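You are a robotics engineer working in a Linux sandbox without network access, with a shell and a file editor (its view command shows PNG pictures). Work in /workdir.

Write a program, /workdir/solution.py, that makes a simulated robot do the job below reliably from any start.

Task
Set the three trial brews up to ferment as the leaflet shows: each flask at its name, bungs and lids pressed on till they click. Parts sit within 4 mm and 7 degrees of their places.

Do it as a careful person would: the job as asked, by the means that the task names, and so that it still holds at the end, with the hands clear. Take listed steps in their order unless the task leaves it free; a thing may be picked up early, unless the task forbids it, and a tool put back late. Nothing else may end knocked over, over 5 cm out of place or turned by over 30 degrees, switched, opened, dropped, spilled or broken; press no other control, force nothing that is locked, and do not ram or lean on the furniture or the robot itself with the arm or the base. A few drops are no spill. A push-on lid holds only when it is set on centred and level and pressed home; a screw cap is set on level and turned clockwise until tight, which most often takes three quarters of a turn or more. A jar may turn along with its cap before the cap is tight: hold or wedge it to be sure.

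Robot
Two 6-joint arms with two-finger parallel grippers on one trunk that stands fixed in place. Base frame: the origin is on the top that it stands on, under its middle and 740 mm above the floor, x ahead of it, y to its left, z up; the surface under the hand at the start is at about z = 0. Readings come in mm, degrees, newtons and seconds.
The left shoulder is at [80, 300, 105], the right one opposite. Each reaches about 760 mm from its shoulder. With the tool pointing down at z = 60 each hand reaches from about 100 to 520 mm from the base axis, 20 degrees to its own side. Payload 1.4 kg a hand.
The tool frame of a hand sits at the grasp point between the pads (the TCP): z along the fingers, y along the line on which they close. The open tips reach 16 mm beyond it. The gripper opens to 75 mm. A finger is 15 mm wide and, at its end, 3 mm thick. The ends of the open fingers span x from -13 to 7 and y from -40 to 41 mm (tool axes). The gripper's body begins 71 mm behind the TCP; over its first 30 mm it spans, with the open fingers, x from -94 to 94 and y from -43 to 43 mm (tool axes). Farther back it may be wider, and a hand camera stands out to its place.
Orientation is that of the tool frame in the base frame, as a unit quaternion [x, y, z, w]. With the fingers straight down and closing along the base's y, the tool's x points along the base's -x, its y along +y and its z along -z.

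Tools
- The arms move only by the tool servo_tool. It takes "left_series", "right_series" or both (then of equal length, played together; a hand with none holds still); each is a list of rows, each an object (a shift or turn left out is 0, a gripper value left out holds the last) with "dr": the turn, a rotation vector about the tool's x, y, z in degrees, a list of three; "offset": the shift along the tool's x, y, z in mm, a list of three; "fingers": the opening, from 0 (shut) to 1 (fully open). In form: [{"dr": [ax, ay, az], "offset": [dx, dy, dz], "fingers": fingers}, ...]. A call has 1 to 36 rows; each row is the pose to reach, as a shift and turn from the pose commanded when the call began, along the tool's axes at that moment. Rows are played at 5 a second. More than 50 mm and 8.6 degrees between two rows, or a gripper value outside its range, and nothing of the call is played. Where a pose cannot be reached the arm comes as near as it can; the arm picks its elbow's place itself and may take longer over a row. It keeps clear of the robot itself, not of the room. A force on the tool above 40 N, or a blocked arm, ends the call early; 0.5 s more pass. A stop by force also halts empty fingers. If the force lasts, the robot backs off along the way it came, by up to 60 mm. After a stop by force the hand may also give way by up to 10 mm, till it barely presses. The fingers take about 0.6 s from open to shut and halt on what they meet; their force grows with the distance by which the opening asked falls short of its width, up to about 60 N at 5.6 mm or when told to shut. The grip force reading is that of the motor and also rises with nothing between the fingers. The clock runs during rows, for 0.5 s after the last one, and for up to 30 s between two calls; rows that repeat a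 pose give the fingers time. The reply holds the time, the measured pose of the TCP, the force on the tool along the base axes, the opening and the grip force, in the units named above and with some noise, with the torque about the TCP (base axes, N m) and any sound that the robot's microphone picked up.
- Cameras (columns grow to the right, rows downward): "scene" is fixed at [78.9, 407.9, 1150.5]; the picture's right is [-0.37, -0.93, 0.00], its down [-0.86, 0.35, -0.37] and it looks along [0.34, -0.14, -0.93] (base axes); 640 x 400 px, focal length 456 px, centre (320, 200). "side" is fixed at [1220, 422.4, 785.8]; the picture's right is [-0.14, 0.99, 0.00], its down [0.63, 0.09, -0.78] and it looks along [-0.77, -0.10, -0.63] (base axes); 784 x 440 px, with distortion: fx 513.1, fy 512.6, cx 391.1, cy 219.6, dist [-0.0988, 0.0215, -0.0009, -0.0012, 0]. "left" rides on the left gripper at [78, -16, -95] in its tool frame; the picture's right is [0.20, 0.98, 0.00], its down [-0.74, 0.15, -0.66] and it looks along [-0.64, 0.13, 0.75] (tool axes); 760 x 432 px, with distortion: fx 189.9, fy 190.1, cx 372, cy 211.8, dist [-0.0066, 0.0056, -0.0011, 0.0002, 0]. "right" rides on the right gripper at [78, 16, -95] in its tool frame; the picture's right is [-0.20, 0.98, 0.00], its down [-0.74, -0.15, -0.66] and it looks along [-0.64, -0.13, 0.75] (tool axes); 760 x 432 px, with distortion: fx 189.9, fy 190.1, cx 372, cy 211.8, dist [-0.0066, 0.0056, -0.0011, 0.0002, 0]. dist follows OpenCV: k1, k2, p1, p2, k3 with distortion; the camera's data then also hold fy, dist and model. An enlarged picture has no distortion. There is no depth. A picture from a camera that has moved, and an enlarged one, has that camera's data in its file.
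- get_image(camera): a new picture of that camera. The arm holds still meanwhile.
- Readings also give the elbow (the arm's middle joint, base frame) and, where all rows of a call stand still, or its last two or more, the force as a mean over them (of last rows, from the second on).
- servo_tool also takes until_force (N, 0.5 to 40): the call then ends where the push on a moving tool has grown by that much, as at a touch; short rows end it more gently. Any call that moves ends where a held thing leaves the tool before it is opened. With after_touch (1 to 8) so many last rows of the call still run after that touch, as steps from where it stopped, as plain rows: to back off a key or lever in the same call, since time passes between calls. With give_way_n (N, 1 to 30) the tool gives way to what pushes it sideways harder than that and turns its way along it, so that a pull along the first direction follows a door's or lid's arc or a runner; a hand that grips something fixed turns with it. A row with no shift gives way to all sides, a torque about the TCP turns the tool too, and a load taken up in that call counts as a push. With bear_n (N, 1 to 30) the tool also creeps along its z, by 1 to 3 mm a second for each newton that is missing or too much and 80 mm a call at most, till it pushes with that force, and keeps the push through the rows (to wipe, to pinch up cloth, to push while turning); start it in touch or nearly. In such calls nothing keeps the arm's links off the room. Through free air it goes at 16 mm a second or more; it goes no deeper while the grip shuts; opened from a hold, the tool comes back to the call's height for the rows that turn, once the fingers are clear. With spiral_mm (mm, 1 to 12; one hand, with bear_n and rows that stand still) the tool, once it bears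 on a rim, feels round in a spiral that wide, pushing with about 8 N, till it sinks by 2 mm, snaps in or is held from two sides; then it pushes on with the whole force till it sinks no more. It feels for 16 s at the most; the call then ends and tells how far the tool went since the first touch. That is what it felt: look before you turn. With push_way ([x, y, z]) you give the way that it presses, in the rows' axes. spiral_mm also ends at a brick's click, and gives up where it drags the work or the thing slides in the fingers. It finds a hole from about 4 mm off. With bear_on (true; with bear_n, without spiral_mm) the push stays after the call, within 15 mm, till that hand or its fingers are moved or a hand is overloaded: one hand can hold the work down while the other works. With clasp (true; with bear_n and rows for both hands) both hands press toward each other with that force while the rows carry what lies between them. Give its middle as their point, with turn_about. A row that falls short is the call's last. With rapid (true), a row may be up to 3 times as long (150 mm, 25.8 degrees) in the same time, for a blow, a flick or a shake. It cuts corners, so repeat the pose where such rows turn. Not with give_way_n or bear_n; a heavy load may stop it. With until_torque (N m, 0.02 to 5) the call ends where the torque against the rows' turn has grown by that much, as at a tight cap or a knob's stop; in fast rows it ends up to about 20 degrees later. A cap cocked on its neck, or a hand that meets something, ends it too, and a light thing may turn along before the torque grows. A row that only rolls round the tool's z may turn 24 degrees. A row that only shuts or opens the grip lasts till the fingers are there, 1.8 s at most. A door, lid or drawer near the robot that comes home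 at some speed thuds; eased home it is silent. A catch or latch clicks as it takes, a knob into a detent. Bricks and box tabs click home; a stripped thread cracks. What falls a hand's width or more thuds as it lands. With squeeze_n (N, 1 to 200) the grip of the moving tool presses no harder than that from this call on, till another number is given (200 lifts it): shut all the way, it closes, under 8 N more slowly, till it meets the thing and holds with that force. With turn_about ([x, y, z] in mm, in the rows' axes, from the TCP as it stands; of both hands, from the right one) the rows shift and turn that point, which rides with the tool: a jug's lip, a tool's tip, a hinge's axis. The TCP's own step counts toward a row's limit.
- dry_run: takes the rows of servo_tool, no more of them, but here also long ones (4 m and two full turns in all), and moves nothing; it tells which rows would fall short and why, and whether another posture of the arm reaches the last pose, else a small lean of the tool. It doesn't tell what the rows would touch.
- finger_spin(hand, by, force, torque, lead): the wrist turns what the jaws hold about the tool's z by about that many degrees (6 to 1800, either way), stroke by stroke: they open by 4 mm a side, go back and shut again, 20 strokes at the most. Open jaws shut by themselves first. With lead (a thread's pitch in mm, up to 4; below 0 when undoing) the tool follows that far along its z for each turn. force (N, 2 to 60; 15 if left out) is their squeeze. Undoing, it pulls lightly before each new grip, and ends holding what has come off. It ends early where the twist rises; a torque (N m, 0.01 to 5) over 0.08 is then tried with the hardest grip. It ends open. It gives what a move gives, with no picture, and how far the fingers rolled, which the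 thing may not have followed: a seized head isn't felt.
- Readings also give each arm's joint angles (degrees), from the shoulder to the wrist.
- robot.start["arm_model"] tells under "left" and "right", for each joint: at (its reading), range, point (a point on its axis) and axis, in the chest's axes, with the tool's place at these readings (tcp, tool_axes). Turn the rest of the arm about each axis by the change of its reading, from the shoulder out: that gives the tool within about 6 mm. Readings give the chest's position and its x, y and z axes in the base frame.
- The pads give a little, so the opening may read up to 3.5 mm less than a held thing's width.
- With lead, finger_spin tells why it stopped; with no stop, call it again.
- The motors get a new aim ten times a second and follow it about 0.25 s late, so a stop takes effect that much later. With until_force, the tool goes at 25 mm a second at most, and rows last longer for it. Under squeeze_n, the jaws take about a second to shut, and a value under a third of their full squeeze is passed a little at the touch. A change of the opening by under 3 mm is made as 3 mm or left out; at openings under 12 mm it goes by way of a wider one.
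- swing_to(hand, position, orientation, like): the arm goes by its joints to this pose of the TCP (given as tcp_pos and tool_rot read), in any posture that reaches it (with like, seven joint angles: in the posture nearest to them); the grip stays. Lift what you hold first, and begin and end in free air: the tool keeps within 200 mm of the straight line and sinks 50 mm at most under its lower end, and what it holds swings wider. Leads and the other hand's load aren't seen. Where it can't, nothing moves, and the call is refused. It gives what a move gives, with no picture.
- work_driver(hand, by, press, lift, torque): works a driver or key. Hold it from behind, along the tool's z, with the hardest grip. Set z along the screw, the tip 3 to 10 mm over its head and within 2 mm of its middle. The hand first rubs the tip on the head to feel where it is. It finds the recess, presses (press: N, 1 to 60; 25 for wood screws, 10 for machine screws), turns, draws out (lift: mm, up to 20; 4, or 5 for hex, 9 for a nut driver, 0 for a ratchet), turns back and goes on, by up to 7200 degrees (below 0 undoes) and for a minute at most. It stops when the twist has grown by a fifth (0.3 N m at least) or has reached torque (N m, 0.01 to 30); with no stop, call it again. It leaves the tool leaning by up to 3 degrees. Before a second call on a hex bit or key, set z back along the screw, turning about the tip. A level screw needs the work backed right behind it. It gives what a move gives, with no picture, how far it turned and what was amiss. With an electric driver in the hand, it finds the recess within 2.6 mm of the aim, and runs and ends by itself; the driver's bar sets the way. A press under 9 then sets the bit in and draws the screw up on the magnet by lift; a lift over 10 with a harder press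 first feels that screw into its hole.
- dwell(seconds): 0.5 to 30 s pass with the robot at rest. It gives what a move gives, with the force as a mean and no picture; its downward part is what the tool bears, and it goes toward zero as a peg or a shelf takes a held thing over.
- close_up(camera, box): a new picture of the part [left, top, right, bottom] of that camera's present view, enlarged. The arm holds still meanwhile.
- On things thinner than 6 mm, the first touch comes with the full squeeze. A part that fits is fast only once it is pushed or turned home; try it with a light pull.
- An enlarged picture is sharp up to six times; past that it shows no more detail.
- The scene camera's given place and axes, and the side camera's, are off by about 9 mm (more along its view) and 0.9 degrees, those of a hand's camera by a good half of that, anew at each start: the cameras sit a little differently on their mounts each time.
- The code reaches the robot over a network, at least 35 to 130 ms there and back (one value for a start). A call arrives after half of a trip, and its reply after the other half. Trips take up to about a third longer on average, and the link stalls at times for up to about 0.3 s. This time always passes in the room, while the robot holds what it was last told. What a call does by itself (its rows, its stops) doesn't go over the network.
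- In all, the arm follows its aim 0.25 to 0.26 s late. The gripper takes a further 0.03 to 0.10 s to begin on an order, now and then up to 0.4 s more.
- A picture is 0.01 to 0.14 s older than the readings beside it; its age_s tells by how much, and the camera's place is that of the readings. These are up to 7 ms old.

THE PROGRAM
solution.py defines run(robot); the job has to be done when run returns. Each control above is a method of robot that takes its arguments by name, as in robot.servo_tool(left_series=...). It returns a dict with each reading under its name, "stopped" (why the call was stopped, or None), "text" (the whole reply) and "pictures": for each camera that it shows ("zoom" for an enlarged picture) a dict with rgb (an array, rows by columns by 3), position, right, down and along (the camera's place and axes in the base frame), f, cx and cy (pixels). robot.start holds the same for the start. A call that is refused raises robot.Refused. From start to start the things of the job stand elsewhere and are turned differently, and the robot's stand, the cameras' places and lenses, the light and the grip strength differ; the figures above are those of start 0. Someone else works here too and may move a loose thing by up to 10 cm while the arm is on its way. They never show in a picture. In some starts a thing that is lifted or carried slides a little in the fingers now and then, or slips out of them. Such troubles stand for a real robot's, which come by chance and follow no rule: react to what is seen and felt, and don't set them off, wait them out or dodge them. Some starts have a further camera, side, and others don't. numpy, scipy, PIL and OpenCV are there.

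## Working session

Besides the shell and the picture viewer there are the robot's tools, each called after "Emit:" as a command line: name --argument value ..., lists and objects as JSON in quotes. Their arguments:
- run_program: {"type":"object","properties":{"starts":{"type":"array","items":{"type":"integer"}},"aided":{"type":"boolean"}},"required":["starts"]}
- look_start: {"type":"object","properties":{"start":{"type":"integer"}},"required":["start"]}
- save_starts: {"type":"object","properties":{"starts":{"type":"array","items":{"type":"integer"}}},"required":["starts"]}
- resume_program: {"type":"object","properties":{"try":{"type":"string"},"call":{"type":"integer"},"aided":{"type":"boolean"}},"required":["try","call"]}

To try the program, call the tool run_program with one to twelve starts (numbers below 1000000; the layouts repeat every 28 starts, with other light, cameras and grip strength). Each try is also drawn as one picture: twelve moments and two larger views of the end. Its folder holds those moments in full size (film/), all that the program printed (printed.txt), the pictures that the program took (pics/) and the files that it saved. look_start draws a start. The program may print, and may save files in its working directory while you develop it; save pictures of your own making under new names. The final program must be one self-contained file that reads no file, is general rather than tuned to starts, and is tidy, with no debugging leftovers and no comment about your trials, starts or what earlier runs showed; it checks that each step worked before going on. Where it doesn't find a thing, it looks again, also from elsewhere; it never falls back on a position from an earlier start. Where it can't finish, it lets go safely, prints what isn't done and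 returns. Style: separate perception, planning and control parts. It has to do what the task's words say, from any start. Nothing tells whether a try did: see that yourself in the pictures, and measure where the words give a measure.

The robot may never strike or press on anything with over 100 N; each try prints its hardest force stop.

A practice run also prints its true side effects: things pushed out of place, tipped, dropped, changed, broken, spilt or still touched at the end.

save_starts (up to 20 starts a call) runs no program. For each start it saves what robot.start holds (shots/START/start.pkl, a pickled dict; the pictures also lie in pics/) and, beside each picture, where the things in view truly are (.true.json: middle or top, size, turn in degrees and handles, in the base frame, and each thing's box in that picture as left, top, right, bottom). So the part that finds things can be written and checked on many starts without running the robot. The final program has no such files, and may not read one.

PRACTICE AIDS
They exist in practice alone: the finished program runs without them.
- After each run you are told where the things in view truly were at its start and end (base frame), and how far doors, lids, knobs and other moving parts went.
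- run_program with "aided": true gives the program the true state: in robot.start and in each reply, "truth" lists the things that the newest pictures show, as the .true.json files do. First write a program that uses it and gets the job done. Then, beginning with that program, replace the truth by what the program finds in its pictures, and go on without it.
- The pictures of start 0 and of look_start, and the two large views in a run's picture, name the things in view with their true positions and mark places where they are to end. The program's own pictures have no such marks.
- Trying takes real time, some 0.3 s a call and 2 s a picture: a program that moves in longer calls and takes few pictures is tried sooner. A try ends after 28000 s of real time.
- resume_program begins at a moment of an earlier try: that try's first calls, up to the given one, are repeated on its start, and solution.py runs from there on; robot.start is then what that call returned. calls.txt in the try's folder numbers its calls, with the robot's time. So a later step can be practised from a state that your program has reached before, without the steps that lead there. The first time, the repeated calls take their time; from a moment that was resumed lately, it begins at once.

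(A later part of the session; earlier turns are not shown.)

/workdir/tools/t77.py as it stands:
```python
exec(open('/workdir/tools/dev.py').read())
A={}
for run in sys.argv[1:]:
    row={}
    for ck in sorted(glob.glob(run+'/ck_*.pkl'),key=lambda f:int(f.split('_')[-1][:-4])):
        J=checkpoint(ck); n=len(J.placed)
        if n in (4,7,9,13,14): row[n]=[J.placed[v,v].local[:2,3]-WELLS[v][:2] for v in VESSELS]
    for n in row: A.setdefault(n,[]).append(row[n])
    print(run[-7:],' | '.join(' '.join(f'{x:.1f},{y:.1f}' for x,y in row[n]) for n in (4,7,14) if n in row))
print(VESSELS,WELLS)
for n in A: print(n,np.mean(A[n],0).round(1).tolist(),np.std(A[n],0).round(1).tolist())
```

```bash
cd /workdir; cat src/g_plan.py src/i_control.py
```

```text
# ======================================================================================
# PLANNING: clearance
# ======================================================================================

class Fence:
    """The area that the arms keep over: where things and robot stood at first, and some way round,
    but not behind the leaflet, where there may be a wall."""

    def __init__(self, world):
        feet = [hull.corners for hand in world.hands.values() for hull in foot_hulls(hand.kinematics)]
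        things = [apply(thing.pose, thing.shape.corners) for thing in world.things]
        points = np.vstack(feet + things + [hand.home for hand in world.hands.values()])
        self.lines = lines = ConvexHull(points[:, :2]).equations
        allowance = 250.0
        if world.all("leaflet") and world.all("stand"):
            across = world.one("leaflet").pose[:2, 1]
            back = across * np.sign(across @ (world.one("leaflet").pose[:2, 3] - world.one("stand").pose[:2, 3]))
            allowance = np.where(lines[:, :2] @ back > 0.85, 25.0, allowance)
        self.normals, self.offsets = lines[:, :2], lines[:, 2] - allowance

    def on_bench(self, points):
        """Whether there is surely bench under each point."""
        return (points[:, :2] @ self.lines[:, :2].T + self.lines[:, 2]).max(1) < -30

    def gaps(self, balls):
        return -((balls[..., :2] @ self.normals.T + self.offsets).max(-1) + balls[..., 3]).max(-1)


class Clearance:
    """How near an arm comes to everything else, for batches of tool poses."""

    FAR = 40.0
    FINGER_SKIN = [(s, hull.skin(14)) for s, hull in FINGER_HULLS]
    BODY_SKIN = GRIPPER_BODY.skin(28)

    def __init__(self, world, hand, opening, places=None, close=(), load=None, alone=False):
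        """places: poses that some things are to be taken at (None: gone); close: things that the
        fingertips, like the table, may come up to; load: points of a held thing in tool axes;
        alone: whether the other arm will have made way."""
        self.hand, self.fence, self.berth, places = hand, world.fence, world.berth, places or {}
        fingers = np.concatenate([points + (0, s * opening / 2, 0) for s, points in self.FINGER_SKIN])
        points = np.concatenate([fingers, self.BODY_SKIN] + ([] if load is None else [load]))
        self.tool = np.concatenate([np.c_[points, np.zeros(len(points))], camera_balls(hand.kinematics)])
        count = len(self.tool) + len(LINK_BALLS)
        self.sparse = np.r_[0:len(self.tool) - 6:6, len(self.tool) - 6:count]
        self.tips = np.zeros(count, bool)
        self.tips[:len(fingers)] = bool(close) & (fingers[:, 2] > -45)
        whole, tool_only = np.ones(count, bool), np.arange(count) < len(self.tool)
        self.things, self.guarded = [(hull, whole) for hull in MAST], [(hull, whole) for hull in MAST]
        for thing in world.things:
            pose = places.get(thing, thing.pose)
            if pose is not None and (thing in places or thing.parent is not hand):
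                self.things += [(hull.moved(pose), ~(self.tips & (thing in close))) for hull in thing.shape.hulls]
        other = next(other for other in world.hands.values() if other is not hand)
        kept_out = whole.copy()
        kept_out[:len(points)] = False
        kept_out[:len(fingers)] = (fingers[:, 0] > -26) & (np.abs(fingers[:, 2] + 33) < 34)
        for owner, exposed in ((hand, tool_only), (other, whole)):
            self.things += [(hull, exposed) for hull in foot_hulls(owner.kinematics)]
            self.guarded += [(hull, exposed & kept_out) for hull in keep_out(owner.kinematics)]
        self.other_links = link_balls(other.kinematics, other.read)[None, :1 if alone else None]
        if not alone:
            tool = Hull(np.concatenate([fingers, self.BODY_SKIN, camera_balls(other.kinematics)[:, :3]]))
            self.things.append((tool.moved(other.pose), whole))
            self.guarded.append((tool.moved(other.kinematics.forward(other.read)), whole))

    def _balls(self, poses, links):
        tool = self.tool[:, :3] @ poses[:, :3, :3].transpose(0, 2, 1) + poses[:, None, :3, 3]
        tool = np.concatenate([tool, np.broadcast_to(self.tool[:, 3:], tool.shape[:2] + (1,))], -1)
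        return np.concatenate([tool, links], 1)

    def true_gaps(self, postures):
        """The least gap to things, bench and fence."""
        balls = self._balls(self.hand.misplacement @ self.hand.kinematics.forward(postures), self.hand.balls(postures))
        gaps = [self._hull_gaps(balls, self.things), (balls[:, ~self.tips, 2] - balls[:, ~self.tips, 3]).min(1)]
        return np.min(gaps + ([self.fence.gaps(balls[:, self.sparse])] if self.fence else []), axis=0)

    def guarded_gaps(self, postures):
        """The least gap to what the robot itself keeps clear of; it goes by its readings."""
        kinematics, readings = self.hand.kinematics, postures - self.hand.errors[0]
        links = link_balls(kinematics, readings)
        balls = self._balls(kinematics.forward(readings), links)
        return np.min([self._hull_gaps(balls, self.guarded),
                       self._ball_gaps(balls[:, self.sparse[:-len(LINK_BALLS)]], links[:, :5]) - 10,
                       self._ball_gaps(balls[:, self.sparse], self.other_links) - 30], axis=0) - self.berth

    def _hull_gaps(self, balls, obstacles):
        centres, radii = np.ascontiguousarray(balls.transpose(2, 0, 1)[:3]), balls[0, :, 3]
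        lows, highs = centres - radii - self.FAR, centres + radii + self.FAR
        lowest, highest, gaps = lows.min(2), highs.max(2), np.full(len(balls), self.FAR)
        for hull, exposed in obstacles:
            low, high = hull.corners.min(0)[:, None], hull.corners.max(0)[:, None]
            poses = np.flatnonzero(((lowest < high) & (highest > low)).all(0))
            near = ((lows[:, poses] < high[..., None]) & (highs[:, poses] > low[..., None])).all(0) & exposed
            rows, columns = np.nonzero(near)
            np.minimum.at(gaps, poses[rows], hull.distance(balls[poses[rows], columns, :3]) - radii[columns])
        return gaps

    @staticmethod
    def _ball_gaps(some, others):
        apart = np.linalg.norm(some[:, :, None, :3] - others[:, None, :, :3], axis=-1)
        return (apart - some[:, :, None, 3] - others[:, None, :, 3]).min((1, 2))

    def judge(self, poses, push=0.0):
        """The gap and the joints' room at each pose; both are below 0 where it can't be reached.

        push: a downward force for which the motors must be able to aim ahead.
        """
        postures = self.hand.posture_for(poses)
        gaps, room = np.full(len(poses), -1.0), self.hand.room(postures)
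        reached = np.flatnonzero(room > 0)
        for batch in (reached[k:k + 200] for k in range(0, len(reached), 200)):
            gaps[batch] = np.minimum(self.true_gaps(postures[batch]), self.guarded_gaps(postures[batch]))
            if push:
                aims = np.array([q + self.hand.kinematics.lag_for(q, -push * UP) for q in postures[batch]])
                room[batch] = np.minimum(room[batch], self.hand.room(aims) + 2 * DEG)
                gaps[batch] = np.minimum(gaps[batch], self.guarded_gaps(aims))
        return gaps, room


# ======================================================================================
# PLANNING: ways through the air
# ======================================================================================

class Router:
    """Finds a way for a tool that stays about as level as it is at the way's ends.

    A stance is (bearing, radius, height, heading less bearing, pitch, bank), seen from the arm's foot.
    """

    SCALE = np.array([400.0, 1, 1, 220, 220, 220])
    GAP = 22.0

    def __init__(self, clearance, rng, sway):
        """sway: how far the pitch may stray on the way."""
        self.clearance, self.rng, self.sway = clearance, rng, sway
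        self.foot = clearance.hand.kinematics.base

    def stance(self, pose):
        x, y, z = pose[:3, 3] - self.foot
        bearing, (heading, pitch, bank) = np.arctan2(y, x), tool_angles(pose)
        return np.array([bearing, np.hypot(x, y), z, wrap(heading - bearing), pitch, bank])

    def poses(self, stances):
        bearing, radius, height, swing, pitch, bank = stances.T
        positions = np.c_[radius * np.cos(bearing), radius * np.sin(bearing), height] + self.foot
        return frame(positions, tool_rotation(bearing + swing, pitch, bank))

    def line(self, start, end, step):
        count = int(np.linalg.norm((end - start) * self.SCALE) / step) + 1
        return start + np.linspace(0, 1, count + 1)[:, None] * (end - start)

    def free(self, stances):
        """Near the way's ends, no more gap and room are asked for than the ends have."""
        gaps, room = self.clearance.judge(self.poses(stances))
        away = np.linalg.norm((stances[:, None] - self.ends) * self.SCALE, axis=-1)
        wanted_gap = np.minimum((self.end_gaps - 1.5 + 0.15 * away).min(1), self.gap)
        wanted_room = np.minimum((self.end_room - DEG + 0.02 * DEG * away).min(1), 3 * DEG)
        return (gaps >= wanted_gap) & (room >= wanted_room)

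    def passable(self, start, end):
        return self.free(self.line(start, end, 14)).all()

    def way(self, start, end):
        """The corners of a free way between two poses, as stances."""
        self.ends = np.array([self.stance(start), self.stance(end)])
        self.end_gaps, self.end_room = self.clearance.judge(self.poses(self.ends))
        for self.gap, count in ((self.GAP, 300), (self.GAP, 900), (0.5 * self.GAP, 1200)):
            if self.passable(*self.ends):
                return self.ends
            corners = self._search(np.vstack([self.ends, self._samples(count)]))
            if corners is not None:
                return self._straighten(corners)
        raise Failure("there is no free way for the arm")

    def _samples(self, count):
        share = np.clip(self.rng.uniform(-0.35, 1.35, (3 * count, 1)), 0, 1)
        scatter = self.rng.standard_normal((3 * count, 6)) * self.rng.uniform(0.1, 1, (3 * count, 1))
        stances = self.ends[0] + share * (self.ends[1] - self.ends[0]) + scatter * (0.35, 130, 0, 0.4, 0.35, 0)
        stances[:, 2] += np.abs(scatter[:, 2]) * 170
        stances[:, 4] = np.clip(stances[:, 4], self.ends[:, 4].min() - self.sway, self.ends[:, 4].max() + self.sway)
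        stances = stances[self.clearance.hand.room(self.clearance.hand.posture_for(self.poses(stances))) > 0][:count]
        return stances[self.free(stances)]

    def _search(self, nodes):
        """The shortest and lowest way over a graph whose edges are tested only when they are wanted."""
        scaled = nodes * self.SCALE
        lengths = np.linalg.norm(scaled[:, None] - scaled, axis=-1)
        linked = lengths <= np.sort(lengths, axis=1)[:, [min(14, len(nodes) - 1)]]
        linked[:2] |= lengths[:2] < 200
        costs = lengths * (1 + (nodes[:, None, 2] + nodes[:, 2]) / 600) * (linked | linked.T)
        passed = set()
        for _ in range(250):
            before = dijkstra(costs, indices=1, return_predecessors=True)[1]
            if before[0] < 0:
                return None
            route = [0]
            while route[-1] != 1:
                route.append(before[route[-1]])
            for a, b in itertools.pairwise(route):
                if (a, b) not in passed and not self.passable(nodes[a], nodes[b]):
                    costs[a, b] = costs[b, a] = 0
                    break
                passed.add((a, b))
            else:
                return nodes[route]
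        return None

    def _straighten(self, corners):
        kept = [0]
        while kept[-1] < len(corners) - 1:
            kept.append(next(k for k in range(len(corners) - 1, kept[-1], -1)
                             if k == kept[-1] + 1 or self.passable(corners[kept[-1]], corners[k])))
        return corners[kept]


# ======================================================================================
# CONTROL: moving a soft arm exactly
# ======================================================================================

class Stopped(Failure):
    """The robot ended a move early."""


class Arm:
    """Drives one arm. Goals are true poses; the commands lead them by what friction and load take away."""

    ROW_SHIFT, ROW_TURN, ROWS = 50.0, 8.6 * DEG, 36
    MOST_LEAD = 11 * DEG          # a large joint that trails its command by more counts as blocked
    READING_WEIGHTS = 1 / np.array([0.1, 0.1, 0.1, 0.001, 0.001, 0.001]) ** 2

    def __init__(self, link, world, side):
        self.link, self.world, self.side = link, world, side
        self.hand = world.hands[side]
        self.kinematics = self.hand.kinematics
        self.push = np.zeros(3)          # the force that the tool is to exert
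        self.bias = np.zeros(6)          # what the last approaches fell short by
        self.in_step = False             # whether the commanded pose is known exactly
        self._read(link.start)
        self.hand.command, self.hand.home = self.hand.read, self.hand.pose[:3, 3]

    def _read(self, reply):
        """The joint angles are coarse; the tool's pose sharpens them."""
        posture = self.kinematics.from_reading(reply[self.side + "_joint angles"])
        tool, jacobian = self.kinematics.forward(posture), self.kinematics.jacobian(posture)
        turned = Rotation.from_quat(reply[self.side + "_tool_rot"]) * Rotation.from_matrix(tool[:3, :3].T)
        miss = np.r_[reply[self.side + "_tcp_pos"] - tool[:3, 3], turned.as_rotvec()]
        weighted = jacobian.T * self.READING_WEIGHTS
        step = np.linalg.solve(weighted @ jacobian + np.eye(6) / (0.04 * DEG) ** 2, weighted @ miss)
        self.world.set_posture(self.hand, posture + step)
        self.hand.opening, self.grip_force = reply[self.side + "_width"], reply[self.side + "_finger_force"]

    def synchronise(self):
        """Makes the robot's commanded pose, from which rows are counted, a known one. Needs free air."""
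        if not self.in_step:
            self._swing(self._command(self.hand.posture))

    def _swing(self, command):
        tool = self.kinematics.forward(command)
        reply = self.link.call("swing_to", hand=self.side, position=tool[:3, 3].tolist(),
                               orientation=Rotation.from_matrix(tool[:3, :3]).as_quat().tolist(),
                               like=self.kinematics.to_reading(command))
        self._read(reply)
        self.hand.command, self.in_step = command, not reply["stopped"]
        if reply["stopped"]:
            self.hand.command = self.hand.read
            raise Stopped(reply["stopped"])

    def _command(self, posture, way=0.0, push=None):
        """What to command to have a true posture, with the joints moving the given way (-1 to 1)."""
        lag = self.kinematics.lag_for(posture, self.push if push is None else push)
        lag += way * self.kinematics.friction(posture, lag) + self.bias
        command = posture - self.hand.departure(posture - self.hand.errors[0], lag) + lag
        return np.clip(command, self.kinematics.low + 0.3 * DEG, self.kinematics.high - 0.3 * DEG)

    def _bearable(self, posture):
        """The most force, up or down, with which rows may end: far from its command, the arm counts as blocked."""
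        give = np.linalg.norm(self.kinematics.jacobian(posture)[:3] @ self.kinematics.lag_for(posture, UP))
        return 22 / max(give - 4, 1.4)

    def _row_lengths(self, postures):
        """The steps between postures, as shares of the longest row."""
        tools = self.kinematics.forward(postures)
        shifts = np.linalg.norm(np.diff(tools[:, :3, 3], axis=0), axis=1)
        turns = Rotation.from_matrix(tools[:-1, :3, :3].transpose(0, 2, 1) @ tools[1:, :3, :3]).magnitude()
        return np.maximum(shifts / self.ROW_SHIFT, turns / self.ROW_TURN)

    def _play(self, commands, fingers=None, **options):
        path = np.vstack([self.hand.command, commands])
        path = np.concatenate([np.linspace(a, b, int(length / 0.9) + 2)[1:]
                               for (a, b), length in zip(itertools.pairwise(path), self._row_lengths(path))])
        for batch in np.array_split(path, 1 + (len(path) - 1) // self.ROWS):
            twists = [frame_to_twist(inverse(self.kinematics.forward(self.hand.command)) @ tool)
                      for tool in self.kinematics.forward(batch)]
            rows = [{"offset": twist[:3].tolist(), "dr": np.degrees(twist[3:]).tolist()} for twist in twists]
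            if fingers is not None:
                rows = [{**row, "fingers": fingers} for row in rows]
            reply = self.link.call("servo_tool", **{self.side + "_series": rows}, **options)
            self.hand.command = batch[-1]
            self._read(reply)
            if reply["stopped"]:
                self.hand.command, self.bias, self.in_step = self.hand.read, np.zeros(6), False
                raise Stopped(reply["stopped"])
            short = re.search(r"out of reach\D*(\d+)(.*)", reply["text"])
            if short:
                self.hand.command, self.bias, self.in_step = batch[int(short[1]) - 1], np.zeros(6), False
                self.world.berth += 4 * ("meet" in short[2])
                raise Stopped(short[0])

    def _move(self, postures, ways):
        """Goes through true postures: by rows, or in short swings where the load is too much for rows."""
        commands = [self._command(posture, way) for posture, way in zip(postures, ways)]
        if self.push[2] > min(map(self._bearable, postures)):
            for command in commands[::-2][::-1]:
                self._swing(command)
        else:
            self._play(commands)

    def _postures(self, poses):
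        postures = self.hand.posture_for(poses)
        if np.any(self.hand.room(postures) < -2 * DEG):
            raise Failure("the arm can't reach there")
        return postures

    def follow_postures(self, postures, pace):
        """Goes from where the arm is through true postures, easing in and out. pace: share of the longest row."""
        postures = np.vstack([self.hand.posture, postures])
        along = np.r_[0, np.cumsum(self._row_lengths(postures) + 1e-9)]
        count = int(along[-1] / pace) + 5
        steps = np.minimum(np.minimum(np.arange(count) + 1, count - 0.5 - np.arange(count)), 4)
        marks = np.cumsum(steps) * along[-1] / steps.sum()
        rows, before = (np.array([np.interp(at, along, joint) for joint in postures.T]).T for at in (marks, marks - 0.2))
        self._move(rows, np.tanh((rows - before) / (0.15 * DEG)))

    def follow(self, poses, pace):
        self.bias = np.zeros(6)
        self.follow_postures(self._postures(poses), pace)

    def glide(self, goal, pace=0.15):
        """Goes straight to a pose."""
        start = self.hand.pose
        twist = frame_to_twist(inverse(start) @ goal)
        shares = np.linspace(0, 1, int(np.linalg.norm(twist[:3]) / 8) + 2)[1:]
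        self.follow_postures(self._postures(np.array([start @ twist_to_frame(s * twist) for s in shares])), pace)

    def back_off(self, shift, pace):
        """Goes straight by a shift, leaning the tool no more than the joints need."""
        start, postures = self.hand.pose, []
        leaned = frame(start[:3, 3], start[:3, :3] @ turn(1, np.array(sorted(range(-60, 61), key=abs)) * DEG))
        room = self.hand.room(self.hand.posture)
        for distance in np.linspace(0, np.linalg.norm(shift), 30)[1:]:
            choices = self.hand.posture_for(shifted(leaned, distance * unit(shift)))
            postures += list(choices[self.hand.room(choices) > min(room + 0.03 * DEG * distance, 2 * DEG)][:1])
        if not postures:
            raise Failure("the arm can't back off")
        self.follow_postures(postures, pace)

    def come_in(self, goal, start):
        """Backs off and brings every joint up to its goal from one side, so that friction acts as foreseen."""
        end, begin = self._postures(np.array([goal, start]))
        way = np.where(np.abs(end - begin) > 0.2 * DEG, np.sign(end - begin), 1)
        run = way * np.maximum(np.abs(end - begin), 0.7 * DEG)
        postures = end - run * np.array([1, 1, 0.75, 0.5, 0.3, 0.15, 0.05, 0])[:, None]
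        self._move(postures, [np.sign(postures[0] - self.hand.posture)] * 2 + [way] * 6)
        self.bias += 0.6 * np.clip(end - self.hand.posture, -1.5 * DEG, 1.5 * DEG)

    def bear(self, force, posture=None, rows=3):
        """Changes the force with which the tool bears down, while it stays where it is or goes to a posture.

        The force grows over several calls, lest the robot take the arm for blocked.
        """
        self.push = -force * UP
        command = self._command(self.hand.posture if posture is None else posture)
        self.world.shake(self.hand)
        lead_before, lead = self._row_lengths(np.array([self.hand.command, self.hand.read, command]))
        with contextlib.suppress(Stopped):
            for aim in np.linspace(self.hand.command, command, max(int((lead - lead_before) / 0.95), 0) + 2)[1:-1]:
                self._ramp([aim], rows)
        self._ramp([command], rows)

    def press(self, force, goal):
        """Goes to a goal while bearing down. A hard push is eased again before the call ends."""
        posture = self._postures(goal)
        force = min(force, self.MOST_LEAD / np.abs(self.kinematics.lag_for(posture, UP)[:3]).max())
        steady = self._bearable(posture)
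        if force <= steady:
            return self.bear(force, posture)
        if -self.push[2] < steady - 2:
            self.bear(steady, posture)
        self.push = -steady * UP
        hard, eased = self._command(posture, push=-force * UP), self._command(posture)
        self.world.shake(self.hand)
        self._ramp([self.hand.command + hard - eased, hard, hard, eased], 3)

    def _ramp(self, commands, rows):
        ramps = [np.linspace(a, b, rows + 1)[1:] for a, b in itertools.pairwise([self.hand.command, *commands])]
        self._play(np.vstack([*ramps, commands[-1]]))

    def _at_rest(self, rows):
        """Rows that keep the arm where it is, even when the gripper shakes its friction loose."""
        self.bias = np.zeros(6)
        return [self._command(self.hand.posture)] * rows

    def open(self, width):
        for _ in range(3):
            if abs(width - self.hand.opening) > 3:
                with contextlib.suppress(Stopped):
                    self._play(self._at_rest(5), fingers=float(np.clip(width / OPEN, 0, 1)))

    def shut(self, squeeze):
        for _ in range(3):
            self._play(self._at_rest(10), fingers=0.0, squeeze_n=squeeze)
            if self.grip_force > 0.5 * squeeze:
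                return
```

```bash
cd /workdir; cat src/h_grips.py; python3 tools/t77.py runs/075_* runs/071_* 2>&1 | tail -32
```

```text
# ======================================================================================
# PLANNING: where things go, and how they are gripped on the way there
# ======================================================================================

HEADINGS = np.arange(48) * 7.5 * DEG


class Hold:
    """How a round thing is held. Its tools are poses in the thing's axes; those of a row differ only
    by a turn about the thing's axis, so the thing can be taken with one and left with another."""

    def __init__(self, point, depth, pitches, width, squeeze, setbacks=(), weight=0.0):
        """point: the place on the thing that is gripped; depth: how far it lies beyond the TCP; pitches: the
        least and the most lean of the tool in degrees; setbacks: how far a level tool may stay back
        where room or reach are short; squeeze and weight: in N."""
        self.point, self.depth, self.pitches = np.array(point), depth, range(pitches[0], pitches[1] + 1, 5)
        self.width, self.opening, self.squeeze = width, min(width + 26, OPEN), squeeze
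        self.setbacks, self.weight = (0, *setbacks), weight

    def tools(self):
        rotations = tool_rotation(HEADINGS, np.array(self.pitches)[:, None] * DEG)
        return np.concatenate([frame(self.point - rotations[..., 2] * (self.depth + setback * (1 - UP)), rotations)
                               for setback in self.setbacks])

    def shallowness(self, tools):
        return np.maximum(np.linalg.norm(tools[..., :3, 3] - self.point, axis=-1) - self.depth, 0)

    def tools_like(self, tool):
        return upright((0, 0, 0), HEADINGS)[None] @ tool


class TubeHold(Hold):
    """The tube is held across its level part, where it can't swing round."""

    def tools(self):
        angles = itertools.product((0, 180), self.pitches, range(-75, 76, 5))
        rotations = tool_rotation(*(np.array(list(angles)).T * DEG))
        return frame(self.point - self.depth * rotations[..., 2], rotations)[:, None]

    def tools_like(self, tool):
        return tool[None, None]


HOLDS = {
    **{name: Hold(143 * UP, 0, (15, 100), 36, 50, setbacks=(5, 10), weight=5.6) for name in BREWS},
    "water": Hold(108 * UP, 0, (15, 100), 52, 40, setbacks=(6,), weight=2.0),
    "bung": Hold(30.5 * UP, 6, (-40, 75), 38, 45),
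    "cup": Hold(62 * UP, 0, (15, 100), 34, 20),
    "float": Hold(28 * UP, 6, (-40, 75), 21, 20, setbacks=(4, 8)),
    "lid": Hold(14.5 * UP, 6, (-40, 75), 42.6, 35),
    "tube": TubeHold((TUBE_SPAN / 2, 0, 161), 4, (-15, 60), 9.6, 35),
}


class Seat:
    """A place for a thing, in the axes of its base (None is the bench). Heights count from that place."""

    def __init__(self, base, position, yaw=0.0, mouth=0.0, rest=0.0, press=0.0, sure=0.0, play=3.0, leeway=0.0, shove=0.0):
        """mouth: the height at which the thing begins to go in; rest: the height down to which it is carried;
        press: about the force in N at which it clicks; sure: the share of that from which a thing that looks
        to be down truly is; play: how far it can sit off centre; leeway: how much worse than well it may be
        aimed; shove: how far along x it is pushed once it is in."""
        self.base, self.local = base, upright(position, yaw)
        self.bases = [base] if base else []
        # The points of the thing that have to meet an opening, and the heights at which they do.
        self.tips, self.mouths = np.zeros((1, 3)), np.array([mouth])
        self.mouth, self.rest, self.press, self.sure = mouth, rest, press, sure
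        self.play, self.leeway, self.shove = play, leeway, shove
        self.drop = 0.0 if press else rest
        self.hover = mouth + (18.0 if base else 30.0)

    @property
    def pose(self):
        return self.local if self.base is None else self.base.pose @ self.local

    def aimed(self, shift):
        """The same seat, moved by a shift in the base's axes."""
        seat = copy.copy(self)
        seat.local = shifted(self.local, shift if self.base is None else shift @ self.base.pose[:3, :3])
        return seat

    def course(self, height):
        """Where the thing is carried at a height."""
        return np.array([np.interp(height, (3, 11), (self.shove, 0)), 0, height])

    def offsets(self, thing):
        """Where the thing's tips are, counted from where they are to be."""
        return apply(inverse(self.pose) @ thing.pose, self.tips) - self.tips

    def height(self, thing):
        return self.offsets(thing)[0, 2]

    def holds(self, thing):
        """Whether the thing sits here, as nearly as a camera can tell."""
        x, y, z = self.offsets(thing)[0]
        return np.hypot(x, y) < self.play + 6 and abs(z) < (5 if self.press else 3.5) and tilt_of(thing.pose) < 7 * DEG


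class TubeSeat(Seat):
    """The tube's long leg goes into the jar's lid, and then its short leg into a bung."""

    COLLAR = np.array([TUBE_SPAN, 0, 116])

    def __init__(self, bung, jar):
        super().__init__(bung, (0, 0, bung.shape.height), mouth=64, play=0.5, leeway=0.9)
        self.jar, self.bases = jar, [bung, jar]
        self.tips, self.mouths = np.array([(TUBE_SPAN, 0, 96), (0, 0, 0)]), np.array([20, 64])

    @property
    def pose(self):
        mouth = super().pose[:3, 3]
        x, y, _ = mouth - apply(self.jar.pose, self.jar.shape.height * UP)
        return upright(mouth, np.arctan2(y, x)) @ frame(-self.COLLAR)

    def course(self, height):
        hole = apply(inverse(self.pose) @ self.jar.pose, self.jar.shape.height * UP)
        return np.array([np.interp(height, (28, 50), (0, 0.7 * hole[0])), 0, height])


def well_seat(stand, name):
    """The tube hangs straightest with its two vessels as far apart as their wells allow."""
    return Seat(stand, WELLS[name], mouth=STAND_TOP - WELLS[name][2], play=2.0, leeway=0.4,
                shove={"water": 3.0, "ginger": -2.0}.get(name, 0))


def bung_seat(flask):
    return Seat(flask, (0, 0, 139), mouth=16, rest=12, press=28, play=0.5, leeway=0.1)


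def cup_seat(bung):
    return Seat(bung, (0, 0, 6), mouth=22, play=0.4, leeway=0.5)


def float_seat(cup):
    return Seat(cup, FLOAT_SEAT, mouth=49, rest=41, leeway=0.6)


def lid_seat(cup):
    return Seat(cup, (0, 0, 76), mouth=8, rest=1, press=21, sure=1.1, play=0.5, leeway=0.2)


def bench_seat(position):
    return Seat(None, position, play=10, leeway=3)


def holder_seat(holder):
    """From up here a thing can be taken with the hand leaning farther, which makes the arm reach farther."""
    return Seat(holder, (-40, 0, 32), play=10, leeway=2)


def present_seat(thing):
    """Where a thing stands now: on the bench, or as deep in something as its kind goes."""
    if thing.parent is None:
        return bench_seat(thing.local[:3, 3])
    return Seat(thing.parent, thing.local[:3, 3], yaw_of(thing.local), mouth=65 if thing.kind == "tube" else 22,
                leeway=0.4)


class Grip:
    """A pose of the tool in a thing's axes, its heading in the base's, and the shift from there to free air."""

    def __init__(self, thing, tool, heading, away):
        self.thing, self.tool, self.heading, self.away = thing, tool, heading, away

    def at(self, place, twist=0.0):
        """The tool's pose with the thing at some place. How a round thing is turned doesn't count."""
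        tool = inverse(self.thing.local) if self.thing.held else self.tool
        turned = 0 if self.thing.kind == "tube" else self.heading + twist - tool_angles(place @ tool)[0]
        return place @ upright((0, 0, 0), turned) @ tool

    def over(self, seat, height, twist=0.0):
        return self.at(seat.pose @ frame(seat.course(height)), twist)


class GripTable:
    """Grips of one hand on a thing at some pose, scored from 0 to 1; below 0 where they can't be had."""

    LEAST_GAP, LEAST_ROOM = 5.0, 2.5 * DEG

    def __init__(self, world, hand, thing, tools, pose, rise, close=(), push=0.0):
        """rise: how far the thing must go straight up from there; close: what the fingertips may come up
        to; push: the force with which the thing is pressed down."""
        hold, poses = HOLDS[thing.kind], pose @ tools
        heading, pitch, bank = tool_angles(poses)
        self.tools, self.heading, self.pitch = tools, heading, pitch
        x, y, _ = pose[:3, 3] - hand.kinematics.base
        standing = Clearance(world, hand, hold.opening, {thing: pose}, (thing, *close), alone=True)
        lifted = Clearance(world, hand, hold.width, {thing: None}, close, alone=True)
        facing = np.abs(wrap(heading - np.arctan2(y, x))) < 135 * DEG
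        merit = self._merit(lifted, shifted(poses, (rise + 6) * UP), facing)
        merit = np.minimum(merit, self._merit(standing, poses, merit >= 0, push))
        plane = turn(2, heading) @ turn(0, bank)
        aways = np.array([-46 * poses[..., :3, 2], plane @ (-5, 0, 45), plane @ (-55, 0, 8)])
        merits = np.array([self._merit(standing, shifted(poses, away), merit >= 0) - 0.02 * k
                           for k, away in enumerate(aways[:1] if thing.kind == "tube" else aways)])
        self.away = np.take_along_axis(aways, merits.argmax(0)[None, ..., None], 0)[0]
        merit = np.minimum(merit, merits.max(0))
        swing, roll = np.abs(np.nan_to_num(hand.posture_for(poses)[..., 4:])).transpose(2, 0, 1)
        lean = np.copysign(np.arccos(np.clip(-poses[..., 2, 2], -1, 1)), pitch)
        strain = 0.17 * swing + 0.11 * roll + 0.35 * np.abs(lean - 35 * DEG) + 0.07 * hold.shallowness(tools)
        self.score = np.where(merit >= 0, (0.2 + 0.8 * merit) * np.exp(-strain), -1)

    def _merit(self, clearance, poses, wanted, push=0.0):
        merit = np.full(wanted.shape, -1.0)
        gaps, room = clearance.judge(poses[wanted], push)
        merit[wanted] = np.minimum(np.minimum((gaps - self.LEAST_GAP) / 15, (room - self.LEAST_ROOM) / (7 * DEG)), 1)
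        return merit

    def best(self, thing, row=0, steps=0):
        """The best grip of a row, or the one that is so many steps round from it."""
        index = row, (self.score[row].argmax() + steps) % self.score.shape[1]
        return Grip(thing, self.tools[index], self.heading[index], self.away[index])

    def _steps_to(self, tool):
        return np.abs(wrap(self.heading[0] - tool_angles(tool)[0])).argmin() - self.score[0].argmax()

    def nearest(self, thing, tool):
        """The grip of the first row that is most like a pose of the tool."""
        return self.best(thing, steps=self._steps_to(tool))

    def span(self, thing, tool):
        """Two grips three steps apart, with free ones between them, round a pose of the tool."""
        steps = self._steps_to(tool)
        scores = np.roll(self.score[0], 3 - steps - self.score[0].argmax())
        first = steps - 3 + np.argmax([scores[k:k + 4].min() for k in range(4)])
        return [self.best(thing, steps=first), self.best(thing, steps=first + 3)]

    def sweep(self, thing):
        """Grips that turn a held thing from the best one through a quarter turn, as far as there is room."""
        free = np.roll(self.score[0], -self.score[0].argmax()) >= 0
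        left, right = (np.argmin(np.r_[side[:9], False]) // 3 for side in (free[1:], free[:0:-1]))
        left = min(left, max(1, 3 - right))
        steps = [*range(left + 1), *range(left - 1, -min(right, 3 - left) - 1, -1)]
        return [self.best(thing, steps=3 * step) for step in steps]


class Transfer:
    """The best grip for one hand to take a thing, such that it can also set it on a seat."""

    def __init__(self, hand, thing, seat, taking, leaving):
        self.hand, self.thing, self.seat = hand, thing, seat
        worse, better = np.sort([taking.score.max(1), leaving.score.max(1)], axis=0)
        scores = worse + 0.2 * worse.clip(0) * better
        self.score, self.grip = scores.max(), taking.best(thing, scores.argmax())


class Planner:
    """Chooses hands and grips, and resting places for a change of grip."""

    GOOD = 0.35
    REACH = 380.0          # from an arm's foot to where it works best

    def __init__(self, world):
        self.world, self.rng = world, np.random.default_rng(0)
        self.whim = 0.0          # how far chance decides, so that a grip that keeps failing gives way to others

    def taking(self, hand, thing, seat=None):
        pose, seat = (thing.pose, present_seat(thing)) if seat is None else (seat.pose, seat)
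        table = GripTable(self.world, hand, thing, HOLDS[thing.kind].tools(), pose, seat.hover, seat.bases)
        table.score *= np.outer(*(1 - self.whim * self.rng.random(count) for count in table.score.shape))
        return table

    def leaving(self, hand, thing, seat):
        hold = HOLDS[thing.kind]
        tools = hold.tools_like(inverse(thing.local)) if thing.parent is hand else hold.tools()
        table = GripTable(self.world, hand, thing, tools, shifted(seat.pose, seat.drop * UP), seat.hover - seat.drop,
                          seat.bases[:1], seat.press)
        if seat.mouth and thing.kind != "tube" and not thing.held:
            table.score[table.pitch < 12 * DEG] = -1          # the thing would hide its opening from the camera
        return table

    def direct(self, things, seat):
        """The best transfer of any of these like things to a seat; None if there is none."""
        transfers = []
        for hand in self.world.hands.values():
            leaving = self.leaving(hand, things[0], seat)
            if leaving.score.max() >= 0:
                transfers += [Transfer(hand, thing, seat, self.taking(hand, thing), leaving) for thing in things]
            if any(transfer.score > self.GOOD for transfer in transfers):
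                break
        return max((t for t in transfers if t.score >= 0), key=lambda transfer: transfer.score, default=None)

    def bench_seats(self, thing, hands):
        """Free places on the bench for a thing, those first that suit these hands best."""
        if thing.kind in ("cup", "tube"):
            return []
        spots = np.array(list(itertools.product(range(100, 750, 45), range(-450, 750, 45), [2.0])))
        hulls = MAST + [hull for hand in self.world.hands.values() for hull in keep_out(hand.kinematics)]
        hulls += [hull for other in self.world.things if not other.held for hull in other.hulls()]
        gaps = np.min([hull.distance(spots) for hull in hulls], axis=0) - np.abs(thing.shape.corners[:, :2]).max()
        strain = np.max([np.abs(np.linalg.norm(spots - hand.kinematics.base, axis=1) - self.REACH)
                         for hand in hands], axis=0) + 2 * np.maximum(70 - gaps, 0)
        free = self.world.fence.on_bench(spots) & (gaps > 25)
        return [bench_seat((*spots[k, :2], 0)) for k in np.argsort(strain) if free[k]]

    def ferry(self, thing, seat):
        """The best transfer to a resting place from which the thing can go on to its seat."""
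        hands, best, best_score = self.world.hands.values(), None, 0.0
        takings = {hand: self.taking(hand, thing) for hand in hands}
        leavings = {hand: self.leaving(hand, thing, seat) for hand in hands}
        for giver, taker in itertools.product(hands, hands):
            if takings[giver].score.max() < 0 or leavings[taker].score.max() < 0:
                continue
            raised = [holder_seat(self.world.one("holder"))] * (thing.kind in ("float", "lid") and not thing.parent)
            for via in self.bench_seats(thing, (giver, taker))[:12] + raised:
                first = Transfer(giver, thing, via, takings[giver], self.leaving(giver, thing, via))
                if first.score > best_score:
                    second = Transfer(taker, thing, seat, self.taking(taker, thing, via), leavings[taker])
                    if min(first.score, second.score) > best_score:
                        best, best_score = first, min(first.score, second.score)
                if best_score > self.GOOD:
                    return best
        return best


start66 0.4,0.3 0.8,-0.4 0.0,2.9 1.6,0.2 | 0.5,-0.2 1.1,-0.9 -0.8,-1.1 1.6,0.2 | 0.8,-0.0 1.4,-1.1 -0.2,-2.4 1.6,0.2
start84 0.1,0.3 0.7,0.2 0.3,0.8 1.7,-0.8 | -0.2,-0.5 0.6,-0.4 0.7,0.2 1.7,-0.7 | -0.2,-1.1 0.9,-0.8 0.9,-0.3 1.7,-0.7
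start85 0.4,0.1 -0.2,-0.2 -0.6,0.0 1.8,0.2 | -0.9,-0.6 -0.1,-0.5 -1.0,-0.5 1.9,0.3 | -1.0,-2.1 -0.2,-1.4 -1.1,-0.9 2.2,0.3
start86 0.9,-0.3 1.5,-0.7 -0.3,-0.3 1.6,-0.2 | 0.8,-1.0 1.4,-1.1 -0.4,-0.3 1.6,-0.2 | 0.7,-0.7 1.6,-1.3 0.1,-0.3 1.6,0.1
start87 0.8,-0.7 0.5,-2.4 0.5,2.8 1.9,-1.3 | 1.3,-1.3 0.6,-1.1 -1.0,1.3 1.8,-1.2 | 0.7,-1.0 0.3,-1.1 -1.1,1.0 1.5,-0.9
start90 0.5,-0.5 -0.3,0.7 -1.1,0.5 1.7,-0.3 | 1.0,-1.1 1.4,-1.3 -1.2,-0.8 1.8,-0.2 | 0.8,-0.5 0.1,-1.0 -2.1,-0.6 1.9,-0.0
start91 -0.2,0.2 1.8,-2.0 -1.7,0.4 1.7,-0.2 | -0.8,0.1 1.7,-1.5 0.8,0.1 1.2,-0.2 | -0.7,-1.3 1.4,-2.4 1.3,0.2 2.1,-0.2
start92 -1.0,0.3 2.1,-1.4 -1.7,1.2 1.8,-0.8 | -1.2,0.7 1.6,-1.1 -1.5,0.6 1.7,-1.2 | -1.1,0.5 1.8,-1.2 -1.5,0.4 1.8,-1.3
start93 1.3,-0.9 -0.2,0.5 -2.2,0.2 1.7,-1.1 | 1.8,-1.3 1.6,-1.1 -1.8,0.5 1.8,-0.9 | 2.2,-0.2 2.5,-1.3 -1.4,0.6 1.9,-1.0
start94 -0.1,-0.4 -1.2,0.8 -1.2,1.4 1.7,-0.5 | -0.3,-0.8 -1.1,-0.3 -1.4,0.2 1.8,-0.6 | -0.0,-0.2 -0.6,-0.6 -1.3,0.5 3.4,0.4
start96 0.7,0.6 -0.5,-0.2 -2.2,-0.3 2.2,-0.3 | 1.1,0.6 0.7,-0.7 -2.2,-1.4 2.2,-0.4 | 0.3,0.0 1.2,-1.1 -2.0,-1.8 1.9,-0.1
start98 0.2,-0.2 1.0,-2.1 -1.6,3.1 1.6,-0.4 | -0.3,-0.5 0.6,-2.0 -1.7,0.7 1.4,-0.5 | -1.1,-1.2 1.2,-2.0 -1.6,0.7 1.4,-0.2
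start20 0.6,-0.3 0.3,0.1 0.4,-0.8 1.7,0.0 | 1.1,-0.9 0.6,-0.2 0.7,-1.5 1.7,-0.4 | 1.2,-0.8 1.6,-0.3 1.2,-1.6 1.9,-0.5
_start4 0.3,0.7 -1.2,0.4 -0.6,2.8 2.1,-1.3 | 0.5,0.9 -0.5,0.2 -0.2,1.4 2.3,-1.5 | -0.1,0.2 -0.2,-0.2 -0.1,1.1 2.3,-1.5
start66 -0.5,-0.3 0.4,-0.7 -0.0,1.2 1.9,-1.3 | -0.2,-1.2 0.5,-0.7 -0.3,0.7 1.8,-1.1
start67 0.6,-0.1 0.2,-1.5 0.1,0.3 1.8,-0.0 | 1.2,-0.3 0.4,-1.7 -0.1,-0.6 1.8,0.0 | 1.8,-0.3 0.8,-1.8 -0.1,-0.9 1.7,0.2
start69 0.6,-0.4 -1.6,0.3 -0.6,0.8 1.3,-1.1 | -0.1,-1.3 -0.7,-0.7 -0.4,0.2 1.7,-1.0 | -0.5,-1.4 -0.3,-1.1 -0.9,-0.1 1.8,-0.9
start71 1.0,-0.4 -2.1,-1.0 -0.7,-2.0 2.2,-1.2 | 0.8,-1.4 -1.1,-0.4 -1.3,-1.9 2.3,-0.8 | 0.7,-1.3 -1.0,-0.7 -1.6,-2.1 2.2,-0.6
start72 1.4,0.1 0.5,0.1 1.8,2.0 1.4,-0.3 | 1.6,-0.1 1.2,-0.1 1.1,1.1 1.2,0.0 | 0.7,-0.8 1.3,-0.7 0.9,1.1 1.6,-0.2
start78 1.2,0.6 0.0,1.2 -1.0,0.9 1.6,-0.4 | 1.1,0.0 0.4,-0.6 1.4,-1.3 1.6,-0.6 | -0.3,-0.7 1.0,-1.1 1.3,-1.1 1.8,-0.5
start79 -0.4,-0.0 1.4,-0.3 -1.2,-1.6 2.0,1.2 | -0.1,-0.3 1.2,-0.6 -1.8,-1.4 1.8,1.3 | 0.7,-0.8 1.4,-0.9 -1.8,-1.4 1.6,1.6
start80 0.4,-0.2 1.1,-0.8 -1.0,0.2 2.1,-1.4 | 0.2,-0.8 1.1,-1.1 0.1,0.1 2.0,-1.4 | 0.2,-0.5 0.5,-1.4 -0.1,0.0 2.1,-1.4
start81 1.3,0.5 2.3,-0.3 1.8,-0.8 2.2,-0.1 | 1.0,-0.8 1.8,-0.7 1.7,-0.7 2.2,-0.6 | 1.4,-1.4 1.4,-1.0 1.8,-0.9 2.1,-0.6
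start82 0.3,0.3 0.8,0.8 -1.8,0.3 1.6,-0.9 | 0.6,-0.2 0.8,0.6 -1.4,-0.8 1.8,-1.0 | 1.0,0.5 1.2,1.1 -1.6,-0.9 1.8,-0.7
('cider', 'plum', 'ginger', 'water') {'cider': (-145, 6, 8), 'plum': (-40, 6, 8), 'ginger': (65, 6, 8), 'water': (155, 6, 8)}
4 [[0.4, -0.0], [0.3, -0.4], [-0.6, 0.7], [1.8, -0.5]] [[0.6, 0.4], [1.1, 0.9], [1.1, 1.3], [0.2, 0.6]]
7 [[0.4, -0.5], [0.7, -0.8], [-0.5, -0.2], [1.8, -0.5]] [[0.8, 0.6], [0.8, 0.6], [1.1, 0.9], [0.3, 0.6]]
9 [[0.5, -0.6], [0.8, -0.8], [-0.5, -0.3], [1.8, -0.5]] [[0.8, 0.6], [0.8, 0.6], [1.1, 1.0], [0.3, 0.6]]
13 [[0.4, -0.6], [0.9, -1.0], [-0.5, -0.4], [1.8, -0.5]] [[0.9, 0.6], [0.9, 0.7], [1.2, 1.0], [0.3, 0.7]]
14 [[0.4, -0.6], [0.8, -1.0], [-0.5, -0.4], [1.9, -0.4]] [[0.9, 0.6], [0.8, 0.7], [1.2, 1.0], [0.4, 0.7]]
```

```bash
cd /workdir; sed -n 1,75p tools/debug.py | cut -c1-260; ls runs/075_start92; ls runs/075_start92/pics | tail -3
```

```text
# ---- development only ----
import pickle, time, traceback, os
np.set_printoptions(precision=1, suppress=True, linewidth=200)
_LOG = open('log.txt', 'w'); _T0 = time.time(); _DEPTH = [0]; _NOTES = []
def log(*a): print(' ' * _DEPTH[0] + ' '.join(str(x) for x in a), file=_LOG, flush=True)
class Spy:
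    def __init__(s, robot): s.r = robot; s.start = robot.start; s.Refused = robot.Refused; s.n = 0; s.t = 0; s.truth = robot.start.get('truth'); s.last = robot.start; s.wait = 0
    def __getattr__(s, name):
        def call(**kw):
            s.n += 1; t = time.time(); r = getattr(s.r, name)(**kw); s.wait += time.time() - t
            if 'time_s' in r: s.t = r['time_s']; s.last = r
            if r.get('truth'): s.truth = r['truth']
            odd = [l for l in r.get('text', '').split('\n') if any(w in l.lower() for w in ('heard', 'short', 'stopped', 'left the'))]
            if odd: log('!!', s.n, odd)
            return r
        return call
def _name(x):
    if isinstance(x, Body): return x.kind
    if isinstance(x, Seat): return 'on ' + (x.base.kind if x.base else 'bench')
    if isinstance(x, (list, tuple)) and x and isinstance(x[0], Body): return '+'.join(b.kind for b in x)
    if isinstance(x, list) and x and isinstance(x[0], tuple): return ' '.join(a + ':' + b[:2] for a, b in x)
    if isinstance(x, (str, int, bool, Exception)): return str(x)
    if isinstance(x, float): return f'{x:.2f}'
    if isinstance(x, Grip): return f'h{np.degrees(x.heading):.0f}/p{np.degrees(tool_angles(x.tool)[1]):.0f}'
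    return ''
def trace(cls, name, after=None):
    f = getattr(cls, name)
    def g(self, *a, **k):
        if after is None: log(f'[{SPY.n} t{SPY.t:.0f}]', name, *([self.hand.side[0].upper()] if cls is Handler else []), *[_name(x) for x in a]); _DEPTH[0] += 1
        try: r = f(self, *a, **k)
        except Failure as e:
            if not hasattr(e, 'logged'): e.logged = 1; log('FAIL', name, e); _NOTES.append(f'{SPY.n} {name}: {str(e)[:70]}')
            raise
        finally:
            if after is None: _DEPTH[0] -= 1
        if after: after(self, r, *a, **k)
        return r
    setattr(cls, name, g)
def _miss(name):
    def f(self, r, goal, *a, **k):
        h = self.hand; log(f'[{SPY.n}]', name, 'miss', h.pose[:3, 3] - goal[:3, 3], 'z', round(h.pose[2, 3], 1))
    return f
trace(Arm, 'glide', _miss('glide')); trace(Arm, 'come_in', _miss('come_in'))
for _n in ('bear', 'press'): trace(Arm, _n, lambda s, r, push, *a, _n=_n, **k: log(f'[{SPY.n}]', _n, round(float(push), 1), s.hand.pose[:3, 3], 'F', SPY.last[s.side + '_force']))
trace(Arm, 'shut', lambda s, r, *a: log(f'[{SPY.n}] shut', s.hand.opening, SPY.last[s.side + '_finger_force']))
_Q = []; _MOVES = []; QUIET = False
_play = Arm._play
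def play(self, commands, *a, **k):
    before = self.hand.read.copy(); held = self.world.carried(self.hand); prev = self.hand.command.copy()
    try: r = _play(self, commands, *a, **k)
    except Stopped:
        K = self.kinematics; gap = lambda c, q: np.linalg.norm((K.forward(c) - K.forward(q))[:3, 3]).round()
        log('lead from', gap(prev, before), 'to', gap(commands[-1], self.hand.read), np.degrees(commands[-1] - self.hand.read), 'planned', np.degrees(K.lag_for(self.hand.read, self.push)), 'F', SPY.last[self.side + '_force']); raise
    _MOVES.append(dict(n=SPY.n, side=self.side, before=before, read=self.hand.read.copy(), cmds=np.vstack([prev, commands]), push=self.push.copy(), held=held and held.kind, bias=self.bias.copy(), by=traceback.extract_stack()[-2].name))
    return r
Arm._play = play
_sight = Eyes.sight
def sight(self, *a, **k):
    s = _sight(self, *a, **k); _Q.append('-' if s is None else f'{s.quality * 100:.0f}'); return s
Eyes.sight = sight
_LINE = []; _SEAT = [None]
def _tracked(self, ok, camera, picture, body): _LINE.append(f"{body.kind}{'' if ok else ' NO'} {'/'.join(_Q[-2:])}")
trace(Eyes, 'track', _tracked)
_HEAD = [0]
def _hf(seat, b):
    if b.held: _HEAD[0] = tool_angles(b.parent.pose)[0]
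    return turn(2, -_HEAD[0]) @ seat.pose[:3, :3]
def _looked(self, r, camera, bodies, slack=None):
    if _LINE:
        b, seat = bodies[-1], _SEAT[0]
        where = (('off', *(seat.offsets(b) @ _hf(seat, b).T), 'tilt', np.degrees(_hf(seat, b) @ (inverse(seat.pose) @ b.pose)[:3, 2])[:2]) if seat is not None and b not in seat.bases else ('at', b.local[:3, 3], 'tilt', round(np.degrees(tilt_of(b.pose)), 1)))
        log(f'[{SPY.n}]', camera.kind, ', '.join(_LINE), *where, *(['w', b.parent.opening] if b.held else []))
    _LINE.clear()
calls.txt
ck_158.pkl
ck_210.pkl
ck_261.pkl
ck_312.pkl
ck_374.pkl
ck_420.pkl
ck_46.pkl
ck_462.pkl
ck_506.pkl
ck_540.pkl
ck_575.pkl
ck_619.pkl
ck_661.pkl
ck_730.pkl
ck_86.pkl
film
film.png
log.txt
moves.pkl
pics
printed.txt
solution.py
768_zoom.png
771_scene.json
771_scene.png
```

```bash
cd /workdir; cut -c1-150 runs/075_start92/log.txt | tail -70
```

```text
  [668] left tube 52/54 at [69.9 -0.6  5.3] tilt 1.3
  [669] glide miss [ 0.8  1.2 -1.8] z 176.8
  [670] come_in miss [ 0.7  1.7 -1.5] z 166.6
  [671] left tube 65/65 at [69.9 -0.6  5.3] tilt 1.3
  [672] come_in miss [ 0.8 -0.4 -0.5] z 167.5
  [673] left tube 69/70 at [69.9 -0.6  5.3] tilt 1.3
  [674] shut 8.1 31.4
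  [675] left tube 74/73 at [136.   67.6  75.3] tilt 2.0 w 8.1
  [676] glide miss [ 2.1 -1.3 -4.3] z 181.8
  [677] left holder 59/59 at [349.8 -74.6   0. ] tilt 0.2
  [678] left tube 72/72 at [136.   67.7  75.4] tilt 0.3 w 8.1
  [679] glide miss [ 0.7 -0.3 -3.2] z 199.0
  [680] left holder 59/61 at [349.8 -74.6   0. ] tilt 0.2
  [681] left tube 75/76 at [136.   67.7  75.6] tilt 0.5 w 8.1
  [682] glide miss [ 0.9  0.4 -3.2] z 215.1
  [683] left holder 66/81 at [344.2 -73.6   0.1] tilt 0.1
  [684] left tube 76/76 at [135.9  67.7  75.7] tilt 0.3 w 8.1
  [685] glide miss [ 3.2  0.  -5.5] z 228.6
  [686] left holder NO 85/93 at [344.2 -73.6   0.1] tilt 0.1
  [687] left tube 76/75 at [135.9  67.7  75.7] tilt 0.3 w 8.1
  [688] glide miss [ 1.7  0.6 -3.5] z 249.7
  [689] left holder 95/95 at [345.  -72.2   0.1] tilt 0.1
  [690] left tube 76/76 at [135.9  67.7  75.8] tilt 0.1 w 8.1
 [690 t795] put L on bung
  leaving 0.63 h35/p46
  [691] round scene st pl ci wa 
  [693] round left st pl cu li bu bu 
  [694] left tube 76/76 off [  9.6 -73.3  82.6] [  5.  -45.4  83.1] tilt [ 0.3 -0.3] w 8.1
  [696] round left st pl li bu bu 
  [697] scene bung 54/73, water 67/70, tube 43/76 off [-2.8  1.4 84.9] [-1.5  0.7 83.7] tilt [-0.8 -0.4] w 8.1
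  [698] side water 79/80, tube 84/86 off [-2.7  1.3 84.9] [-1.3  0.2 83.6] tilt [-0.9 -0.2] w 8.1
  [699] left bung 79/79, tube 74/77 off [ 2.7  1.5 83.1] [ 1.9  1.4 83.9] tilt [ 0.5 -0.3] w 8.1
  [700] scene water 67/72 at [156.8   4.7   7.9] tilt 0.4
  [701] come_in miss [ 1.2  1.5 -1.4] z 302.0
  [702] left bung 78/78, tube 76/77 off [ 2.8  1.2 76.6] [ 2.2  0.8 77.1] tilt [ 0.4 -0.2] w 8.1
  [703] scene water 68/72 at [156.8   4.7   7.9] tilt 0.4
  [704] come_in miss [-1.  -1.8 -0.3] z 296.3
  [705] left bung 81/83, tube 76/77 off [-0.9 -1.2 71.2] [-1.  -1.4 71.3] tilt [0.  0.3] w 8.1
  [706] scene water 68/71 at [156.8   4.6   7.9] tilt 0.5
  [707] come_in miss [-0.4  0.  -0.6] z 294.7
  [708] left bung 82/81, tube 74/74 off [ 0.4  0.1 69.5] [ 0.2  0.4 69.7] tilt [ 0.1 -0.1] w 8.1
  [709] scene water 69/72 at [156.8   4.6   7.9] tilt 0.5
  [709 t811] _lower L on bung h35/p46
   [710] glide miss [ 0.7  0.2 -0.3] z 283.1
   [711] left bung 81/80, tube 77/77 off [ 0.9 -0.3 57.7] [ 0.5  0.1 58.1] tilt [ 0.2 -0.2] w 8.1
   [712] glide miss [ 0.2 -1.1 -0.1] z 272.2
   [713] left bung 81/81, water 88/88, tube 76/76 off [ 0.2 -0.4 47. ] [-0.2  0.3 47.4] tilt [ 0.3 -0.3] w 8.1
   [714] glide miss [ 0.1  0.3 -0.7] z 260.3
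   [715] left bung 87/87, water 89/89, tube 75/75 off [ 1.2  0.9 35.1] [ 1.   2.  35.3] tilt [ 0.1 -0.6] w 8.1
   [716] come_in miss [ 0.4  0.3 -0. ] z 251.9
   [717] left bung 85/85, water 89/90, tube 76/77 off [ 1.1 -1.  26.7] [ 0.6 -1.8 27.1] tilt [0.3 0.5] w 8.1
   [718] glide miss [ 0.6 -0.2  0.3] z 243.0
   [719] left bung 85/84, water 87/88, tube 75/75 off [ 2.2 -0.3 18.2] [ 2.4 -0.8 18. ] tilt [-0.1  0.1] w 8.1
   [720] glide miss [1.9 1.6 4.7] z 238.5
   [721] left bung 84/84, water 87/86, tube 74/74 off [ 4.6 -0.3 14.1] [ 5.9 -1.6 12.8] tilt [-0.8  0.5] w 8.1
   [722] glide miss [2.1 1.9 3.2] z 228.1
   [723] left bung 79/79, water 81/83, tube 72/73 off [ 5.2 -0.1  3.8] [ 6.6 -1.8  2.4] tilt [-0.9  0.6] w 8.1
   [724] bear 2.0 [320.7 168.6 225.2] F [-0.5, 1.2, -1.8]
   [724] press 2.0 [320.7 168.6 225.2] F [-0.5, 1.2, -1.8]
   [725] left bung 78/79, water 83/86, tube 74/75 off [4.5 0.5 1.2] [5.7 0.2 0.1] tilt [-0.7 -0.2] w 8.1
  [725 t830] _let_go L on bung h35/p46
   [726] bear 0.0 [321.6 170.3 224.8] F [-0.1, 1.1, 0.3]
  true [('h jar', [299, 152, 66], -137, 0)]
 [727 t833] confirm L tube on bung
  [728] glide miss [ 1.1 -0.4 -2.9] z 251.4
  [729] left bung 77/77, water 83/83, tube 69/69 at [-18.4  80.8 -93.6] tilt 0.9
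  [730] scene bung 65/69, water 73/75, tube 53/86 at [-18.8  81.6 -93.9] tilt 4.0
== checkpoint 730 placed 14 real 1831 wait 1744
[730 t836] park L 1.22
[731 t841] park R 1.22
```

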